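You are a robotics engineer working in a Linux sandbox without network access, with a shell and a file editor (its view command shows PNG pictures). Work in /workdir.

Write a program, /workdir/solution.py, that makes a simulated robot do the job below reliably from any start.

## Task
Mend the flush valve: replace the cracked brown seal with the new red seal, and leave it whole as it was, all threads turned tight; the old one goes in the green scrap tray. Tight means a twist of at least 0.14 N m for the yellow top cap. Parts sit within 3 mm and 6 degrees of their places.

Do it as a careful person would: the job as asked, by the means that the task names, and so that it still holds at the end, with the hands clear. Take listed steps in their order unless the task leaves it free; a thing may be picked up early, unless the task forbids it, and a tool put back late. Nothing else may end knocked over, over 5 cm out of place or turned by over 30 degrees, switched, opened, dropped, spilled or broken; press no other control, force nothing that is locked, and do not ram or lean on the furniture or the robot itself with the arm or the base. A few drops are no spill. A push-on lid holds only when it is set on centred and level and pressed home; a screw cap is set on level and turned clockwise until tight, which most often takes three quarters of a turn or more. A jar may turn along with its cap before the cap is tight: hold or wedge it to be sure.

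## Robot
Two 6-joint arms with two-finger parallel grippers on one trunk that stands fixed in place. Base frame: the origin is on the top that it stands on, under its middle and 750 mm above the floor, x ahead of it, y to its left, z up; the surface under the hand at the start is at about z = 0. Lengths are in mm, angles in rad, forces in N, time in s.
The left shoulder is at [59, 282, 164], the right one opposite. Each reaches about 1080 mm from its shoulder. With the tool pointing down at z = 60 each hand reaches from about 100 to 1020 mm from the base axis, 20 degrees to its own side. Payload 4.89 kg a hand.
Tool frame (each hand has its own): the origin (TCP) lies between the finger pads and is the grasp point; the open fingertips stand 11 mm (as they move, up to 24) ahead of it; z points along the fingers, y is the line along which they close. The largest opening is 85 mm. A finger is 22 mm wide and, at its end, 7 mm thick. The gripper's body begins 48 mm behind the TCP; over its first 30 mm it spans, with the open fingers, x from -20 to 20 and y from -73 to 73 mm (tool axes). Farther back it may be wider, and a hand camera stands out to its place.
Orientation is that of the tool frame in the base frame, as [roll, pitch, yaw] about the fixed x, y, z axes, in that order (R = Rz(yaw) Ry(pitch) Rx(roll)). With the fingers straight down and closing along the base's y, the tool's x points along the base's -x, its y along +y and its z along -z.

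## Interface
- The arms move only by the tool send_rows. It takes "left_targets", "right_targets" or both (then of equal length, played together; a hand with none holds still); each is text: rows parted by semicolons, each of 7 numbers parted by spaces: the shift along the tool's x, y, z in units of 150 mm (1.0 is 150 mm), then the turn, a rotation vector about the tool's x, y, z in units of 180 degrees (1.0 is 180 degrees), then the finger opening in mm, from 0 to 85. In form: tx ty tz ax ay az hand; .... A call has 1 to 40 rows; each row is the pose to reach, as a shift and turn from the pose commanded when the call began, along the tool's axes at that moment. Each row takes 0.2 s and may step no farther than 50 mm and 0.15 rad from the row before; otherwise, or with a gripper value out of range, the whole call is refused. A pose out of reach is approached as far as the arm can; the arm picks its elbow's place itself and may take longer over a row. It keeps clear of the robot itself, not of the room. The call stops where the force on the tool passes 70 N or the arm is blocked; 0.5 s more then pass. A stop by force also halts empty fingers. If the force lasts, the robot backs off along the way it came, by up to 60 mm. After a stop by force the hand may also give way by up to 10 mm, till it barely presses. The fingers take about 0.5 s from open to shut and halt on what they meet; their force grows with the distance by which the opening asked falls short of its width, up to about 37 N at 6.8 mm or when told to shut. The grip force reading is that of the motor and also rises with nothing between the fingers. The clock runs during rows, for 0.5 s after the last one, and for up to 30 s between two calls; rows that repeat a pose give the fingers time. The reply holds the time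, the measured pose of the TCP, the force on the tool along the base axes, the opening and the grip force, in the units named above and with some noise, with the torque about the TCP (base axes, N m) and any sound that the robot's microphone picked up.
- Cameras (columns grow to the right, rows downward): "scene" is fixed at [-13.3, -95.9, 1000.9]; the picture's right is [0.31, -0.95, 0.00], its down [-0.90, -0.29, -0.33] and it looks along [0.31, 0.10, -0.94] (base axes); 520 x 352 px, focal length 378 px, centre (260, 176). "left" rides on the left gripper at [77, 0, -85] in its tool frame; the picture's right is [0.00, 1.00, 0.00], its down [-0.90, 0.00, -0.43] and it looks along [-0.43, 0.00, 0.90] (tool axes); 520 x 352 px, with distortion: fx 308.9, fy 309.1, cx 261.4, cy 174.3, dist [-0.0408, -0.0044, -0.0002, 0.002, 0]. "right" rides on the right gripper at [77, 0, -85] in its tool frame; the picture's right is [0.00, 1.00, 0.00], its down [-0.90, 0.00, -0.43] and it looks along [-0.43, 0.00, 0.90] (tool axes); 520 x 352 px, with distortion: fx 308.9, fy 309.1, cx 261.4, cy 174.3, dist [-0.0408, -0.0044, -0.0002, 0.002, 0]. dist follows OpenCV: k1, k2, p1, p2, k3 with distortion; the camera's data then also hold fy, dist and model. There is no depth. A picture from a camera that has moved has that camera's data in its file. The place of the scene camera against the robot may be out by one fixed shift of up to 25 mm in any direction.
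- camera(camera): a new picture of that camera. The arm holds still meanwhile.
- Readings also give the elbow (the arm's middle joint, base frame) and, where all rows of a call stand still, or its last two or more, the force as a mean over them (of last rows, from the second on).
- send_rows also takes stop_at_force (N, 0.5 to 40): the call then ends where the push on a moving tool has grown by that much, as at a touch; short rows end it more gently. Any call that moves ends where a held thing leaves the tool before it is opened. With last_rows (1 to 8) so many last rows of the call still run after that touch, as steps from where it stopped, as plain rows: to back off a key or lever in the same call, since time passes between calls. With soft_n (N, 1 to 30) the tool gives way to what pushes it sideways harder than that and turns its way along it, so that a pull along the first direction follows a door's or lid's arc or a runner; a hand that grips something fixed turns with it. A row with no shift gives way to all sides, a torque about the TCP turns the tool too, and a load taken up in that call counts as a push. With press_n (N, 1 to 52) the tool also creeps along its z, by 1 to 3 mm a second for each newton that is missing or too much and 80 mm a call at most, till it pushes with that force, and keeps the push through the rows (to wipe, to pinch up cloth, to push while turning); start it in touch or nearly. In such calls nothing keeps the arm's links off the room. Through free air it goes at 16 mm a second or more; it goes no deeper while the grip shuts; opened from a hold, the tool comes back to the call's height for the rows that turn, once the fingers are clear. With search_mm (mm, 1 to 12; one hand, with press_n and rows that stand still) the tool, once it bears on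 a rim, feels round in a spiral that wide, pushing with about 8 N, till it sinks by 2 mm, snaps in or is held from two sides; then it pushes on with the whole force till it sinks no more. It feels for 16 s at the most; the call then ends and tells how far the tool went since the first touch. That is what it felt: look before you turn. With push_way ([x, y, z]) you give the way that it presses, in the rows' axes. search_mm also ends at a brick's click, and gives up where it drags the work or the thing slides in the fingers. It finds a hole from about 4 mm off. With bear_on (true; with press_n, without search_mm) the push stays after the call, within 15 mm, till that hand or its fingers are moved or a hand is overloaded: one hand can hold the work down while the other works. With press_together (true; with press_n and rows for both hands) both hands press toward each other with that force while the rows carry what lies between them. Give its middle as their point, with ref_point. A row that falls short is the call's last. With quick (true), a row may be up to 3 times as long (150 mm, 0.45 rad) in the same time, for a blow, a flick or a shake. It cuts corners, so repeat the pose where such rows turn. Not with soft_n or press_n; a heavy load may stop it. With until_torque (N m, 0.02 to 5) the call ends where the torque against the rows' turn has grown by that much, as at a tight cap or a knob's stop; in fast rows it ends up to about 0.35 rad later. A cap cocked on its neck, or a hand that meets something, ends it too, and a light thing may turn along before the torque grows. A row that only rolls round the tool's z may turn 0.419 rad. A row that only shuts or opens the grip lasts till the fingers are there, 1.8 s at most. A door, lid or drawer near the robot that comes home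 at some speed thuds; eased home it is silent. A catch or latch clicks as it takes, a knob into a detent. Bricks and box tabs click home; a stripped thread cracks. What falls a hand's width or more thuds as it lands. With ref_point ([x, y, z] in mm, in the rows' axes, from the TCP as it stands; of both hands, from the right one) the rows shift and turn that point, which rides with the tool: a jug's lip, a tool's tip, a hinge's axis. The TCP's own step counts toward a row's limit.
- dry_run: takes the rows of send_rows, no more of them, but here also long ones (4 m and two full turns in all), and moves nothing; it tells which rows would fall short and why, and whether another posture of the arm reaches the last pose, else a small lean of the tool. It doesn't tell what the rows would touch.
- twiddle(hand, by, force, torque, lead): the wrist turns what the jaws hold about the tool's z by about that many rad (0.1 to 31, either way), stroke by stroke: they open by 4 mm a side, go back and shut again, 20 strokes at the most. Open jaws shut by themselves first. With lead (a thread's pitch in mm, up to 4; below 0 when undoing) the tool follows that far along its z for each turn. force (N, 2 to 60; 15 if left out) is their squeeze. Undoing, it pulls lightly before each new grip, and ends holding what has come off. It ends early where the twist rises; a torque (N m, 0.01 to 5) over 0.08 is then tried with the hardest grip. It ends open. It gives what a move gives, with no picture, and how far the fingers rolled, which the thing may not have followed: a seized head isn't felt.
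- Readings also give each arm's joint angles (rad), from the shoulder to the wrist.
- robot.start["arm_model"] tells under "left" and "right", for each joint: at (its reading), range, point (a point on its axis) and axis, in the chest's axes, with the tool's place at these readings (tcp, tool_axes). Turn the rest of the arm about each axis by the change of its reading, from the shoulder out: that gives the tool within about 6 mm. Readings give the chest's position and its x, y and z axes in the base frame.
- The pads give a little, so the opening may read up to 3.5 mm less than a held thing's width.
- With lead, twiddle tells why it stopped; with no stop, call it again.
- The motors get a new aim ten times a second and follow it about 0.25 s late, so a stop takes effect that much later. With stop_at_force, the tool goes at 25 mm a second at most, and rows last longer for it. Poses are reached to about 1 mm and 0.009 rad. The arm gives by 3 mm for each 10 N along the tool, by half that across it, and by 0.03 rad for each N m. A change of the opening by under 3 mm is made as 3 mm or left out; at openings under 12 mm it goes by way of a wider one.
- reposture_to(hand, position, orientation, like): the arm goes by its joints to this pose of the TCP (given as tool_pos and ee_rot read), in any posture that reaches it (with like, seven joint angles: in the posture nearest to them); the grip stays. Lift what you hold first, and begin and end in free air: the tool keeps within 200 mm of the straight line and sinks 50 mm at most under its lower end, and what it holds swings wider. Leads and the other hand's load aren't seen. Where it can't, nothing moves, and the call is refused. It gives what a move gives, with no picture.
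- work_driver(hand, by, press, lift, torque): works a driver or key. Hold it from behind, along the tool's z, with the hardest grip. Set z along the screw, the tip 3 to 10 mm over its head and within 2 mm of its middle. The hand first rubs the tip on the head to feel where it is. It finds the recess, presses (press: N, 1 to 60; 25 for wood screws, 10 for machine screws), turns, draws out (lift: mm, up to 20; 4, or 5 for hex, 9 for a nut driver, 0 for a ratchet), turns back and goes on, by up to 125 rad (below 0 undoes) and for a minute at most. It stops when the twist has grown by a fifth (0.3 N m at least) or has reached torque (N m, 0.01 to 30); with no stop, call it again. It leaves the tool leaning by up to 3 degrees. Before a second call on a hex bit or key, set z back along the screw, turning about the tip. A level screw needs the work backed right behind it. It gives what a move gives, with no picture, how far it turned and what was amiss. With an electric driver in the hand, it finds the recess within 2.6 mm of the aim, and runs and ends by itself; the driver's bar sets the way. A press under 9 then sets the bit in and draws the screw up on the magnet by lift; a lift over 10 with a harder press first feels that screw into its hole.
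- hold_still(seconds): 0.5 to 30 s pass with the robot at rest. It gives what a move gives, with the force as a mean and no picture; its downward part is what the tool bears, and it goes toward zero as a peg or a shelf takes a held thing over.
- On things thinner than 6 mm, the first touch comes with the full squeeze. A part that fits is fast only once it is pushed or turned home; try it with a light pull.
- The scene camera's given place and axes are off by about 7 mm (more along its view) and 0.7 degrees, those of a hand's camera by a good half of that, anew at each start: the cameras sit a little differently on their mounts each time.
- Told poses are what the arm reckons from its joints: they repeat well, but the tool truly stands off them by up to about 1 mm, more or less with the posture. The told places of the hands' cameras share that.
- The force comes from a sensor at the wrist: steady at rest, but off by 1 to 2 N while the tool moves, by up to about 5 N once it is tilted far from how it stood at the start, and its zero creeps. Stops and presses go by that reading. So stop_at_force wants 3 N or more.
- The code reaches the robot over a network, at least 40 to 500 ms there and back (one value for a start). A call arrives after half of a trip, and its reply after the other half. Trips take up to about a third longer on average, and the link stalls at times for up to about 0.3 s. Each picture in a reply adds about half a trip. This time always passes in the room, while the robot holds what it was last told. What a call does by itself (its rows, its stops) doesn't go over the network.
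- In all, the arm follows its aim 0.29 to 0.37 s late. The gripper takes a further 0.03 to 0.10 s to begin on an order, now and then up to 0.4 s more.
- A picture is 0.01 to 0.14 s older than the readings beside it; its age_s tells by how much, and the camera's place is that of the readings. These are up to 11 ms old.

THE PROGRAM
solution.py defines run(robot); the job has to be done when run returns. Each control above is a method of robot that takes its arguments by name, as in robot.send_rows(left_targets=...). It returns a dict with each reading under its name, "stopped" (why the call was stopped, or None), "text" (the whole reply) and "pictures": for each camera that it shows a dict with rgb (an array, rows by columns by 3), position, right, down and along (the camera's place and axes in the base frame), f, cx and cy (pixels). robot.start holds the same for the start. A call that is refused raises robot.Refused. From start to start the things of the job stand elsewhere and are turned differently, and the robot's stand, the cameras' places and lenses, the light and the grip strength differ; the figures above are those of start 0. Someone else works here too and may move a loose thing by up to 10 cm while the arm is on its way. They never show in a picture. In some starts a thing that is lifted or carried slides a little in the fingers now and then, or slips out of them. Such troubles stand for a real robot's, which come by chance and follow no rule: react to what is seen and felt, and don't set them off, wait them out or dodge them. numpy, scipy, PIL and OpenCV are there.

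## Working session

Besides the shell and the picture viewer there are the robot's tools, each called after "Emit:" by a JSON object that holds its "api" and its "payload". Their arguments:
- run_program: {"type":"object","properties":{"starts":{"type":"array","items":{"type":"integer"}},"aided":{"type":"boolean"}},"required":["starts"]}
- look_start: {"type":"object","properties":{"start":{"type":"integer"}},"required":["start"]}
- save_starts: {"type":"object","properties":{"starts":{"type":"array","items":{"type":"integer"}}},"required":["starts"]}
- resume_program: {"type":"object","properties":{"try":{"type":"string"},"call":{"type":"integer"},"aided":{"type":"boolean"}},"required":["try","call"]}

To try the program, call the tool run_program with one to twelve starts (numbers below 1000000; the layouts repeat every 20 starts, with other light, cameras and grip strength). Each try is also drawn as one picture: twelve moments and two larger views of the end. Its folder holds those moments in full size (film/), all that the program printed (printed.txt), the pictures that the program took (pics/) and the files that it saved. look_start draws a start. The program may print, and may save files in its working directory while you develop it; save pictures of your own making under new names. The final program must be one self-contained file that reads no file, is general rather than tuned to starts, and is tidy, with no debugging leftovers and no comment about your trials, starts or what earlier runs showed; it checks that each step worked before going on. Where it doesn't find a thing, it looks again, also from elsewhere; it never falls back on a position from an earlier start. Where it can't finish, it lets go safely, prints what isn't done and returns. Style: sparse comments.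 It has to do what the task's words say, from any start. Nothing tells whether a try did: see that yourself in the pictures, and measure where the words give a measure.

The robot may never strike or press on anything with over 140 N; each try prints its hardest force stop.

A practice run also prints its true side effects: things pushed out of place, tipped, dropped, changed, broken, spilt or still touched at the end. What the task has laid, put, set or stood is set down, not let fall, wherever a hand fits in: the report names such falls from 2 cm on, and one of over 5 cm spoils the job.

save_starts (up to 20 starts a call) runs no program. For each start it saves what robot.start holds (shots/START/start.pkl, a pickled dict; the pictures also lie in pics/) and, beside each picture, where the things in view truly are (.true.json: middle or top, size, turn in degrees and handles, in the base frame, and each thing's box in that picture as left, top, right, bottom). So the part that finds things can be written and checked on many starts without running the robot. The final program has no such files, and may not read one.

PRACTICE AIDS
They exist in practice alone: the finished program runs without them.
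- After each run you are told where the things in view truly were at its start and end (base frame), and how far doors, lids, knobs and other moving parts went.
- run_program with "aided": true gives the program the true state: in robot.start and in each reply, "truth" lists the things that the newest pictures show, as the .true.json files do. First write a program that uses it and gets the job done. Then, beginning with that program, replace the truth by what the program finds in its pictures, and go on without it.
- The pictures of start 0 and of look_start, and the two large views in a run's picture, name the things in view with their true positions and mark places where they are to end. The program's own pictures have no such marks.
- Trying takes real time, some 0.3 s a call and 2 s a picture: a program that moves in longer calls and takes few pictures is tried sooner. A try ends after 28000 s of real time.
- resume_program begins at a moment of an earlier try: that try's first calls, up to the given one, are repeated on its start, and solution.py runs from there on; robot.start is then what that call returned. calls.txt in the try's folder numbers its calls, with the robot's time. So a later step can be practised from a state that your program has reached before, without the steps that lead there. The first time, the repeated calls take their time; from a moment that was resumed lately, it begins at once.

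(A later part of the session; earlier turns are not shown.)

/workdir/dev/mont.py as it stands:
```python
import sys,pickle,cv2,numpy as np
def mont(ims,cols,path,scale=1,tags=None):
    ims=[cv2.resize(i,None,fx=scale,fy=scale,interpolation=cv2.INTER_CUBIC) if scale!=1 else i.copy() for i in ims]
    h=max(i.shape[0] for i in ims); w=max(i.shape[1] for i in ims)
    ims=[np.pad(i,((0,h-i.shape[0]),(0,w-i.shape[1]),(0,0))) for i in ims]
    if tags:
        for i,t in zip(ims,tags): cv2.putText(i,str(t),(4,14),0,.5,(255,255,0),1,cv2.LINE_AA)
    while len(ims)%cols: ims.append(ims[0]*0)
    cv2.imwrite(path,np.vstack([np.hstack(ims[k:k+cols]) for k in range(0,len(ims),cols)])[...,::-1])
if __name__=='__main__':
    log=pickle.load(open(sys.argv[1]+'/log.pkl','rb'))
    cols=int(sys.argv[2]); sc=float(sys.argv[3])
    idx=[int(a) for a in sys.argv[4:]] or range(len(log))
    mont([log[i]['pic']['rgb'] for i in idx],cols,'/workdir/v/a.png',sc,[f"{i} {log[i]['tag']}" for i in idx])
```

Emit:
{"api": "run_program", "payload": {"starts": [200,201,202,203,204,205,206,207,208,209]}}

```text
start 200: the program ran to its end; ended at 545 s after 195 calls; force stops 0; side effects: none; picture: runs/031_start200/film.png
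truly, at the start (base frame, mm): new red seal middle [225.0, -145.0, 25.0], turned -90.0 degrees; grey lift tube middle [255.0, 45.0, 128.0], turned -90.0 degrees; blue float middle [255.0, 45.0, 141.0], turned -90.0 degrees; yellow top cap middle [255.0, 45.0, 190.0], turned -90.0 degrees; cracked brown seal middle [255.0, 45.0, 75.0], turned -90.0 degrees; valve scrap top [240.0, 210.0, 12.0], turned -90.0 degrees; flush valve leaflet middle [539.0, 23.0, 133.0], turned -88.0 degrees; pale blue wash basin middle [530.0, -537.0, 50.0], turned -90.0 degrees; small orange t-shirt middle [529.0, -546.0, 36.0], its own corners (two of the hem, then the upper outer ends) [[615.0, -532.0, 6.0], [537.0, -550.0, 5.0], [481.0, -447.0, 5.0], [586.0, -620.0, 5.0]], the middle of its top edge [439.0, -518.0, 6.0], 21% lying open; green scrap tray middle [240.0, 210.0, 21.0], turned -90.0 degrees; flush valve body middle [255.0, 26.0, 103.0], turned -90.0 degrees; valve repair board middle [285.0, 35.0, 31.0], turned -90.0 degrees
truly, at the end (base frame, mm): new red seal middle [253.0, 43.0, 75.0], turned -59.0 degrees; grey lift tube middle [253.0, 44.0, 128.0], turned -90.0 degrees; blue float middle [253.0, 43.0, 141.0], turned -91.0 degrees; yellow top cap middle [254.0, 44.0, 190.0], turned -117.0 degrees; cracked brown seal middle [241.0, 211.0, 15.0], turned -165.0 degrees; valve scrap top [240.0, 210.0, 12.0], turned -90.0 degrees; green scrap tray middle [240.0, 210.0, 21.0], turned -90.0 degrees; small orange t-shirt middle [529.0, -546.0, 36.0], its own corners (two of the hem, then the upper outer ends) [[615.0, -532.0, 6.0], [537.0, -550.0, 5.0], [481.0, -447.0, 5.0], [586.0, -620.0, 5.0]], the middle of its top edge [439.0, -518.0, 6.0], 21% lying open; pale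 blue wash basin middle [530.0, -537.0, 50.0], turned -90.0 degrees; flush valve body middle [254.0, 25.0, 103.0], turned -89.0 degrees
The valve has its new seal and is tight; the old seal is in the scrap tray.

start 201: the program ran to its end; ended at 592 s after 193 calls; force stops 0; side effects: none; picture: runs/031_start201/film.png
truly, at the start (base frame, mm): new red seal middle [175.0, -145.0, 25.0], turned -90.0 degrees; blue float middle [205.0, 45.0, 141.0], turned -90.0 degrees; yellow top cap middle [205.0, 45.0, 190.0], turned -90.0 degrees; cracked brown seal middle [205.0, 45.0, 75.0], turned -90.0 degrees; valve scrap top [190.0, 210.0, 12.0], turned -90.0 degrees; flush valve leaflet middle [499.0, 87.0, 133.0], turned -91.0 degrees; pale blue wash basin middle [480.0, -537.0, 50.0], turned -90.0 degrees; small orange t-shirt middle [479.0, -546.0, 36.0], its own corners (two of the hem, then the upper outer ends) [[565.0, -532.0, 6.0], [487.0, -550.0, 5.0], [431.0, -447.0, 5.0], [536.0, -620.0, 5.0]], the middle of its top edge [389.0, -518.0, 6.0], 21% lying open; green scrap tray middle [190.0, 210.0, 21.0], turned -90.0 degrees
truly, at the end (base frame, mm): new red seal middle [205.0, 46.0, 75.0], turned -59.0 degrees; grey lift tube middle [204.0, 46.0, 128.0], turned -119.0 degrees; blue float middle [203.0, 45.0, 141.0], turned -120.0 degrees; yellow top cap middle [205.0, 45.0, 190.0], turned 147.0 degrees; cracked brown seal middle [190.0, 209.0, 15.0], turned -105.0 degrees; valve scrap top [190.0, 210.0, 12.0], turned -90.0 degrees; small orange t-shirt middle [479.0, -546.0, 36.0], its own corners (two of the hem, then the upper outer ends) [[565.0, -532.0, 6.0], [487.0, -550.0, 5.0], [431.0, -447.0, 5.0], [536.0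, -620.0, 5.0]], the middle of its top edge [389.0, -518.0, 6.0], 21% lying open; pale blue wash basin middle [480.0, -537.0, 50.0], turned -90.0 degrees; green scrap tray middle [190.0, 210.0, 21.0], turned -90.0 degrees; flush valve leaflet middle [499.0, 87.0, 133.0], turned -91.0 degrees; flush valve body middle [205.0, 26.0, 103.0], turned -89.0 degrees
The valve has its new seal and is tight; the old seal is in the scrap tray.

start 202: the program ran to its end; ended at 681 s after 222 calls; force stops 0; side effects: none; picture: runs/031_start202/film.png
truly, at the start (base frame, mm): new red seal middle [225.0, 5.0, 25.0], turned -90.0 degrees; grey lift tube middle [255.0, 195.0, 128.0], turned -90.0 degrees; blue float middle [255.0, 195.0, 141.0], turned -90.0 degrees; yellow top cap middle [255.0, 195.0, 190.0], turned -90.0 degrees; cracked brown seal middle [255.0, 195.0, 75.0], turned -90.0 degrees; valve scrap top [240.0, 360.0, 12.0], turned -90.0 degrees; small orange t-shirt middle [529.0, -396.0, 36.0], its own corners (two of the hem, then the upper outer ends) [[615.0, -382.0, 6.0], [537.0, -400.0, 5.0], [481.0, -297.0, 5.0], [586.0, -470.0, 5.0]], the middle of its top edge [439.0, -368.0, 6.0], 21% lying open; pale blue wash basin middle [530.0, -387.0, 50.0], turned -90.0 degrees; green scrap tray middle [240.0, 360.0, 21.0], turned -90.0 degrees
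truly, at the end (base frame, mm): new red seal middle [254.0, 195.0, 75.0], turned -60.0 degrees; grey lift tube middle [254.0, 195.0, 128.0], turned -72.0 degrees; blue float middle [254.0, 196.0, 141.0], turned -71.0 degrees; yellow top cap middle [254.0, 195.0, 190.0], turned -51.0 degrees; cracked brown seal middle [240.0, 359.0, 15.0], turned -148.0 degrees; valve scrap top [240.0, 360.0, 12.0], turned -90.0 degrees; green scrap tray middle [240.0, 360.0, 21.0], turned -90.0 degrees; clothes peg middle [282.0, -628.0, 110.0], turned -89.0 degrees; clothes peg jaw middle [271.0, -628.0, 110.0], turned to -0.0 degrees (shut 0.0, open 18.0); small orange t-shirt middle [529.0, -396.0, 36.0], its own corners (two of the hem, then the upper outer ends) [[615.0, -382.0, 6.0], [537.0, -400.0, 5.0], [481.0, -297.0, 5.0], [586.0, -470.0, 5.0]], the middle of its top edge [439.0, -368.0, 6.0], 21% lying open; pale blue wash basin middle [530.0, -387.0, 50.0], turned -90.0 degrees; flush valve body middle [255.0, 176.0, 103.0], turned -89.0 degrees; valve repair board middle [285.0, 185.0, 31.0], turned -90.0 degrees; flush valve leaflet middle [541.0, 170.0, 133.0], turned -92.0 degrees; peg tray middle [220.0, -720.0, 118.0], turned -90.0 degrees; scrubbing brush middle [481.0, -753.0, 142.0], turned 100.0 degrees
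truly, parts that move: clothes peg jaw turns from 0 (shut) to 18 (open) degrees: -0 at the start, -0 to -0 on the way, -0 at the end
lift tube: the part slipped out of the fingers
The valve has its new seal and is tight; the old seal is in the scrap tray.

start 203: the program ran to its end; ended at 592 s after 197 calls; force stops 0; side effects: none; picture: runs/031_start203/film.png
truly, at the start (base frame, mm): new red seal middle [225.0, 5.0, 25.0], turned -90.0 degrees; grey lift tube middle [255.0, 195.0, 128.0], turned -90.0 degrees; blue float middle [255.0, 195.0, 141.0], turned -90.0 degrees; yellow top cap middle [255.0, 195.0, 190.0], turned -90.0 degrees; cracked brown seal middle [255.0, 195.0, 75.0], turned -90.0 degrees; valve scrap top [240.0, 360.0, 12.0], turned -90.0 degrees; small orange t-shirt middle [529.0, -396.0, 36.0], its own corners (two of the hem, then the upper outer ends) [[615.0, -382.0, 6.0], [537.0, -400.0, 5.0], [481.0, -297.0, 5.0], [586.0, -470.0, 5.0]], the middle of its top edge [439.0, -368.0, 6.0], 21% lying open; pale blue wash basin middle [530.0, -387.0, 50.0], turned -90.0 degrees; flush valve body middle [255.0, 176.0, 103.0], turned -90.0 degrees; green scrap tray middle [240.0, 360.0, 21.0], turned -90.0 degrees
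truly, at the end (base frame, mm): new red seal middle [254.0, 195.0, 75.0], turned -44.0 degrees; grey lift tube middle [253.0, 194.0, 128.0], turned -89.0 degrees; blue float middle [254.0, 195.0, 141.0], turned -89.0 degrees; cracked brown seal middle [240.0, 358.0, 15.0], turned -163.0 degrees; valve scrap top [240.0, 360.0, 12.0], turned -90.0 degrees; green scrap tray middle [240.0, 360.0, 21.0], turned -90.0 degrees; clothes peg middle [282.0, -628.0, 110.0], turned -89.0 degrees; clothes peg jaw middle [271.0, -628.0, 110.0], turned to -0.0 degrees (shut 0.0, open 18.0); small orange t-shirt middle [529.0, -396.0, 36.0], its own corners (two of the hem, then the upper outer ends) [[615.0, -382.0, 6.0], [537.0, -400.0, 5.0], [481.0, -297.0, 5.0], [586.0, -470.0, 5.0]], the middle of its top edge [439.0, -368.0, 6.0], 21% lying open; pale blue wash basin middle [530.0, -387.0, 50.0], turned -90.0 degrees; flush valve body middle [254.0, 176.0, 103.0], turned -89.0 degrees; valve repair board middle [285.0, 185.0, 31.0], turned -90.0 degrees; flush valve leaflet middle [563.0, 190.0, 133.0], turned -89.0 degrees; peg tray middle [220.0, -720.0, 118.0], turned -90.0 degrees; scrubbing brush middle [481.0, -753.0, 142.0], turned 100.0 degrees
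truly, parts that move: clothes peg jaw turns from 0 (shut) to 18 (open) degrees: -0 at the start, -0 to -0 on the way, -0 at the end
The valve has its new seal and is tight; the old seal is in the scrap tray.

start 204: the program ran to its end; ended at 626 s after 195 calls; force stops 0; side effects: none; picture: runs/031_start204/film.png
truly, at the start (base frame, mm): new red seal middle [225.0, -95.0, 25.0], turned -90.0 degrees; grey lift tube middle [255.0, 95.0, 128.0], turned -90.0 degrees; blue float middle [255.0, 95.0, 141.0], turned -90.0 degrees; yellow top cap middle [255.0, 95.0, 190.0], turned -90.0 degrees; cracked brown seal middle [255.0, 95.0, 75.0], turned -90.0 degrees; valve scrap top [240.0, 260.0, 12.0], turned -90.0 degrees; small orange t-shirt middle [529.0, -496.0, 36.0], its own corners (two of the hem, then the upper outer ends) [[615.0, -482.0, 6.0], [537.0, -500.0, 5.0], [481.0, -397.0, 5.0], [586.0, -570.0, 5.0]], the middle of its top edge [439.0, -468.0, 6.0], 21% lying open; pale blue wash basin middle [530.0, -487.0, 50.0], turned -90.0 degrees; flush valve body middle [255.0, 76.0, 103.0], turned -90.0 degrees; green scrap tray middle [240.0, 260.0, 21.0], turned -90.0 degrees; flush valve leaflet middle [549.0, 83.0, 133.0], turned -88.0 degrees; valve repair board middle [285.0, 85.0, 31.0], turned -90.0 degrees
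truly, at the end (base frame, mm): new red seal middle [254.0, 96.0, 75.0], turned -59.0 degrees; grey lift tube middle [254.0, 96.0, 128.0], turned -83.0 degrees; blue float middle [254.0, 95.0, 141.0], turned -83.0 degrees; yellow top cap middle [254.0, 95.0, 190.0], turned -84.0 degrees; cracked brown seal middle [240.0, 260.0, 15.0], turned -90.0 degrees; valve scrap top [240.0, 260.0, 12.0], turned -90.0 degrees; green scrap tray middle [240.0, 260.0, 21.0], turned -90.0 degrees; small orange t-shirt middle [529.0, -496.0, 36.0], its own corners (two of the hem, then the upper outer ends) [[615.0, -482.0, 6.0], [537.0, -500.0, 5.0], [481.0, -397.0, 5.0], [586.0, -570.0, 5.0]], the middle of its top edge [439.0, -468.0, 6.0], 21% lying open; pale blue wash basin middle [530.0, -487.0, 50.0], turned -90.0 degrees; flush valve body middle [255.0, 76.0, 103.0], turned -89.0 degrees; valve repair board middle [285.0, 85.0, 31.0], turned -90.0 degrees; flush valve leaflet middle [549.0, 83.0, 133.0], turned -88.0 degrees
The valve has its new seal and is tight; the old seal is in the scrap tray.

start 205: the program ran to its end; ended at 561 s after 203 calls; force stops 0; side effects: none; picture: runs/031_start205/film.png
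truly, at the start (base frame, mm): new red seal middle [225.0, -145.0, 25.0], turned -90.0 degrees; grey lift tube middle [255.0, 45.0, 128.0], turned -90.0 degrees; blue float middle [255.0, 45.0, 141.0], turned -90.0 degrees; yellow top cap middle [255.0, 45.0, 190.0], turned -90.0 degrees; cracked brown seal middle [255.0, 45.0, 75.0], turned -90.0 degrees; valve scrap top [240.0, 210.0, 12.0], turned -90.0 degrees; flush valve body middle [255.0, 26.0, 103.0], turned -90.0 degrees; green scrap tray middle [240.0, 210.0, 21.0], turned -90.0 degrees; flush valve leaflet middle [552.0, -3.0, 133.0], turned -90.0 degrees; pale blue wash basin middle [530.0, -537.0, 50.0], turned -90.0 degrees; small orange t-shirt middle [529.0, -546.0, 36.0], its own corners (two of the hem, then the upper outer ends) [[615.0, -532.0, 6.0], [537.0, -550.0, 5.0], [481.0, -447.0, 5.0], [586.0, -620.0, 5.0]], the middle of its top edge [439.0, -518.0, 6.0], 21% lying open; valve repair board middle [285.0, 35.0, 31.0], turned -90.0 degrees
truly, at the end (base frame, mm): new red seal middle [254.0, 45.0, 75.0], turned -59.0 degrees; grey lift tube middle [254.0, 44.0, 128.0], turned -89.0 degrees; blue float middle [253.0, 44.0, 141.0], turned -89.0 degrees; yellow top cap middle [254.0, 45.0, 190.0], turned -98.0 degrees; cracked brown seal middle [239.0, 210.0, 15.0], turned -75.0 degrees; valve scrap top [240.0, 210.0, 12.0], turned -90.0 degrees; green scrap tray middle [240.0, 210.0, 21.0], turned -90.0 degrees; small orange t-shirt middle [529.0, -546.0, 36.0], its own corners (two of the hem, then the upper outer ends) [[615.0, -532.0, 6.0], [537.0, -550.0, 5.0], [481.0, -447.0, 5.0], [586.0, -620.0, 5.0]], the middle of its top edge [439.0, -518.0, 6.0], 21% lying open; pale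 blue wash basin middle [530.0, -537.0, 50.0], turned -90.0 degrees; flush valve body middle [254.0, 26.0, 103.0], turned -89.0 degrees
The valve has its new seal and is tight; the old seal is in the scrap tray.

start 206: the program ran to its end; ended at 635 s after 197 calls; force stops 0; side effects: none; picture: runs/031_start206/film.png
truly, at the start (base frame, mm): new red seal middle [225.0, -145.0, 25.0], turned -90.0 degrees; grey lift tube middle [255.0, 45.0, 128.0], turned -90.0 degrees; blue float middle [255.0, 45.0, 141.0], turned -90.0 degrees; yellow top cap middle [255.0, 45.0, 190.0], turned -90.0 degrees; cracked brown seal middle [255.0, 45.0, 75.0], turned -90.0 degrees; valve scrap top [240.0, 210.0, 12.0], turned -90.0 degrees; flush valve leaflet middle [543.0, -21.0, 133.0], turned -88.0 degrees; pale blue wash basin middle [530.0, -537.0, 50.0], turned -90.0 degrees; small orange t-shirt middle [529.0, -546.0, 36.0], its own corners (two of the hem, then the upper outer ends) [[615.0, -532.0, 6.0], [537.0, -550.0, 5.0], [481.0, -447.0, 5.0], [586.0, -620.0, 5.0]], the middle of its top edge [439.0, -518.0, 6.0], 21% lying open; flush valve body middle [255.0, 26.0, 103.0], turned -90.0 degrees; green scrap tray middle [240.0, 210.0, 21.0], turned -90.0 degrees
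truly, at the end (base frame, mm): new red seal middle [254.0, 46.0, 75.0], turned -30.0 degrees; grey lift tube middle [254.0, 46.0, 128.0], turned -89.0 degrees; blue float middle [254.0, 44.0, 141.0], turned -88.0 degrees; yellow top cap middle [254.0, 45.0, 190.0], turned -75.0 degrees; cracked brown seal middle [240.0, 211.0, 15.0], turned -83.0 degrees; valve scrap top [240.0, 210.0, 12.0], turned -90.0 degrees; green scrap tray middle [240.0, 210.0, 21.0], turned -90.0 degrees; small orange t-shirt middle [529.0, -546.0, 36.0], its own corners (two of the hem, then the upper outer ends) [[615.0, -532.0, 6.0], [537.0, -550.0, 5.0], [481.0, -447.0, 5.0], [586.0, -620.0, 5.0]], the middle of its top edge [439.0, -518.0, 6.0], 21% lying open; pale blue wash basin middle [530.0, -537.0, 50.0], turned -90.0 degrees; flush valve body middle [255.0, 26.0, 103.0], turned -89.0 degrees
The valve has its new seal and is tight; the old seal is in the scrap tray.

start 207: the program ran to its end; ended at 596 s after 203 calls; force stops 0; side effects: none; picture: runs/031_start207/film.png
truly, at the start (base frame, mm): new red seal middle [275.0, -95.0, 25.0], turned -90.0 degrees; grey lift tube middle [305.0, 95.0, 128.0], turned -90.0 degrees; blue float middle [305.0, 95.0, 141.0], turned -90.0 degrees; yellow top cap middle [305.0, 95.0, 190.0], turned -90.0 degrees; cracked brown seal middle [305.0, 95.0, 75.0], turned -90.0 degrees; valve scrap top [290.0, 260.0, 12.0], turned -90.0 degrees; flush valve body middle [305.0, 76.0, 103.0], turned -90.0 degrees; flush valve leaflet middle [603.0, 53.0, 133.0], turned -86.0 degrees; valve repair board middle [335.0, 85.0, 31.0], turned -90.0 degrees; green scrap tray middle [290.0, 260.0, 21.0], turned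 -90.0 degrees
truly, at the end (base frame, mm): new red seal middle [304.0, 96.0, 75.0], turned -90.0 degrees; grey lift tube middle [304.0, 96.0, 128.0], turned -89.0 degrees; blue float middle [305.0, 96.0, 141.0], turned -89.0 degrees; yellow top cap middle [304.0, 95.0, 190.0], turned -165.0 degrees; cracked brown seal middle [287.0, 262.0, 15.0], turned -105.0 degrees; valve scrap top [290.0, 260.0, 12.0], turned -90.0 degrees; green scrap tray middle [290.0, 260.0, 21.0], turned -90.0 degrees; small orange t-shirt middle [579.0, -496.0, 36.0], its own corners (two of the hem, then the upper outer ends) [[665.0, -482.0, 6.0], [587.0, -500.0, 5.0], [531.0, -397.0, 5.0], [636.0, -570.0, 5.0]], the middle of its top edge [489.0, -468.0, 6.0], 21% lying open; pale blue wash basin middle [580.0, -487.0, 50.0], turned -90.0 degrees; flush valve body middle [305.0, 76.0, 103.0], turned -89.0 degrees; valve repair board middle [335.0, 85.0, 31.0], turned -90.0 degrees
The valve has its new seal and is tight; the old seal is in the scrap tray.

start 208: the program ran to its end; ended at 624 s after 221 calls; force stops 0; side effects: none; picture: runs/031_start208/film.png
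truly, at the start (base frame, mm): new red seal middle [225.0, -145.0, 25.0], turned -90.0 degrees; grey lift tube middle [255.0, 45.0, 128.0], turned -90.0 degrees; blue float middle [255.0, 45.0, 141.0], turned -90.0 degrees; yellow top cap middle [255.0, 45.0, 190.0], turned -90.0 degrees; cracked brown seal middle [255.0, 45.0, 75.0], turned -90.0 degrees; valve scrap top [240.0, 210.0, 12.0], turned -90.0 degrees; flush valve body middle [255.0, 26.0, 103.0], turned -90.0 degrees; flush valve leaflet middle [544.0, -11.0, 133.0], turned -89.0 degrees; green scrap tray middle [240.0, 210.0, 21.0], turned -90.0 degrees; pale blue wash basin middle [530.0, -537.0, 50.0], turned -90.0 degrees; small orange t-shirt middle [529.0, -546.0, 36.0], its own corners (two of the hem, then the upper outer ends) [[615.0, -532.0, 6.0], [537.0, -550.0, 5.0], [481.0, -447.0, 5.0], [586.0, -620.0, 5.0]], the middle of its top edge [439.0, -518.0, 6.0], 21% lying open; valve repair board middle [285.0, 35.0, 31.0], turned -90.0 degrees
truly, at the end (base frame, mm): new red seal middle [255.0, 45.0, 75.0], turned -60.0 degrees; grey lift tube middle [254.0, 44.0, 128.0], turned -76.0 degrees; blue float middle [255.0, 44.0, 141.0], turned -83.0 degrees; yellow top cap middle [255.0, 45.0, 190.0], turned -114.0 degrees; cracked brown seal middle [239.0, 210.0, 15.0], turned -105.0 degrees; valve scrap top [240.0, 210.0, 12.0], turned -90.0 degrees; green scrap tray middle [240.0, 210.0, 21.0], turned -90.0 degrees; small orange t-shirt middle [529.0, -546.0, 36.0], its own corners (two of the hem, then the upper outer ends) [[615.0, -532.0, 6.0], [537.0, -550.0, 5.0], [481.0, -447.0, 5.0], [586.0, -620.0, 5.0]], the middle of its top edge [439.0, -518.0, 6.0], 21% lying open; pale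 blue wash basin middle [530.0, -537.0, 50.0], turned -90.0 degrees; flush valve body middle [255.0, 26.0, 103.0], turned -89.0 degrees
lift tube: the part slipped out of the fingers
lift tube: the part slipped out of the fingers
The valve has its new seal and is tight; the old seal is in the scrap tray.

start 209: the program ran to its end; ended at 575 s after 197 calls; force stops 0; side effects: none; picture: runs/031_start209/film.png
truly, at the start (base frame, mm): new red seal middle [225.0, -145.0, 25.0], turned -90.0 degrees; grey lift tube middle [255.0, 45.0, 128.0], turned -90.0 degrees; blue float middle [255.0, 45.0, 141.0], turned -90.0 degrees; yellow top cap middle [255.0, 45.0, 190.0], turned -90.0 degrees; cracked brown seal middle [255.0, 45.0, 75.0], turned -90.0 degrees; valve scrap top [240.0, 210.0, 12.0], turned -90.0 degrees; green scrap tray middle [240.0, 210.0, 21.0], turned -90.0 degrees; flush valve body middle [255.0, 26.0, 103.0], turned -90.0 degrees; flush valve leaflet middle [563.0, -7.0, 133.0], turned -90.0 degrees; pale blue wash basin middle [530.0, -537.0, 50.0], turned -90.0 degrees; small orange t-shirt middle [529.0, -546.0, 36.0], its own corners (two of the hem, then the upper outer ends) [[615.0, -532.0, 6.0], [537.0, -550.0, 5.0], [481.0, -447.0, 5.0], [586.0, -620.0, 5.0]], the middle of its top edge [439.0, -518.0, 6.0], 21% lying open; valve repair board middle [285.0, 35.0, 31.0], turned -90.0 degrees
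truly, at the end (base frame, mm): new red seal middle [254.0, 44.0, 75.0], turned 29.0 degrees; grey lift tube middle [254.0, 44.0, 128.0], turned -91.0 degrees; blue float middle [253.0, 44.0, 141.0], turned -91.0 degrees; yellow top cap middle [254.0, 44.0, 190.0], turned -176.0 degrees; cracked brown seal middle [242.0, 212.0, 15.0], turned -76.0 degrees; valve scrap top [240.0, 210.0, 12.0], turned -90.0 degrees; green scrap tray middle [240.0, 210.0, 21.0], turned -90.0 degrees; small orange t-shirt middle [529.0, -546.0, 36.0], its own corners (two of the hem, then the upper outer ends) [[615.0, -532.0, 6.0], [537.0, -550.0, 5.0], [481.0, -447.0, 5.0], [586.0, -620.0, 5.0]], the middle of its top edge [439.0, -518.0, 6.0], 21% lying open; pale blue wash basin middle [530.0, -537.0, 50.0], turned -90.0 degrees; flush valve body middle [254.0, 25.0, 103.0], turned -90.0 degrees
The valve has its new seal and is tight; the old seal is in the scrap tray.
```

```bash
cd /workdir/dev; cat > ends.py <<'E'
import sys,glob,cv2
from mont import mont
ims=[];tags=[]
for d in sorted(glob.glob(f'/workdir/runs/{sys.argv[1]}_start*')):
    P=sorted(glob.glob(d+'/pics/*_left.png'),key=lambda p:int(p.split('/')[-1].split('_')[0]))
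    a,b=(cv2.imread(p)[...,::-1] for p in (P[-3],P[-1]))
    ims+= [a,b]; tags+=[d[-3:]+' valve',d[-3:]+' tray']
mont(ims,5,'/workdir/v/a.png',.5,tags) if 0 else mont(ims[::2]+ims[1::2],5,'/workdir/v/a.png',.55,tags[::2]+tags[1::2])
E
python3 ends.py 031; ls ../runs/031_start203/film
```

```text
00_0s.png
01_15s.png
02_33s.png
03_52s.png
04_73s.png
05_195s.png
06_218s.png
07_268s.png
08_322s.png
09_385s.png
10_461s.png
11_592s.png
```

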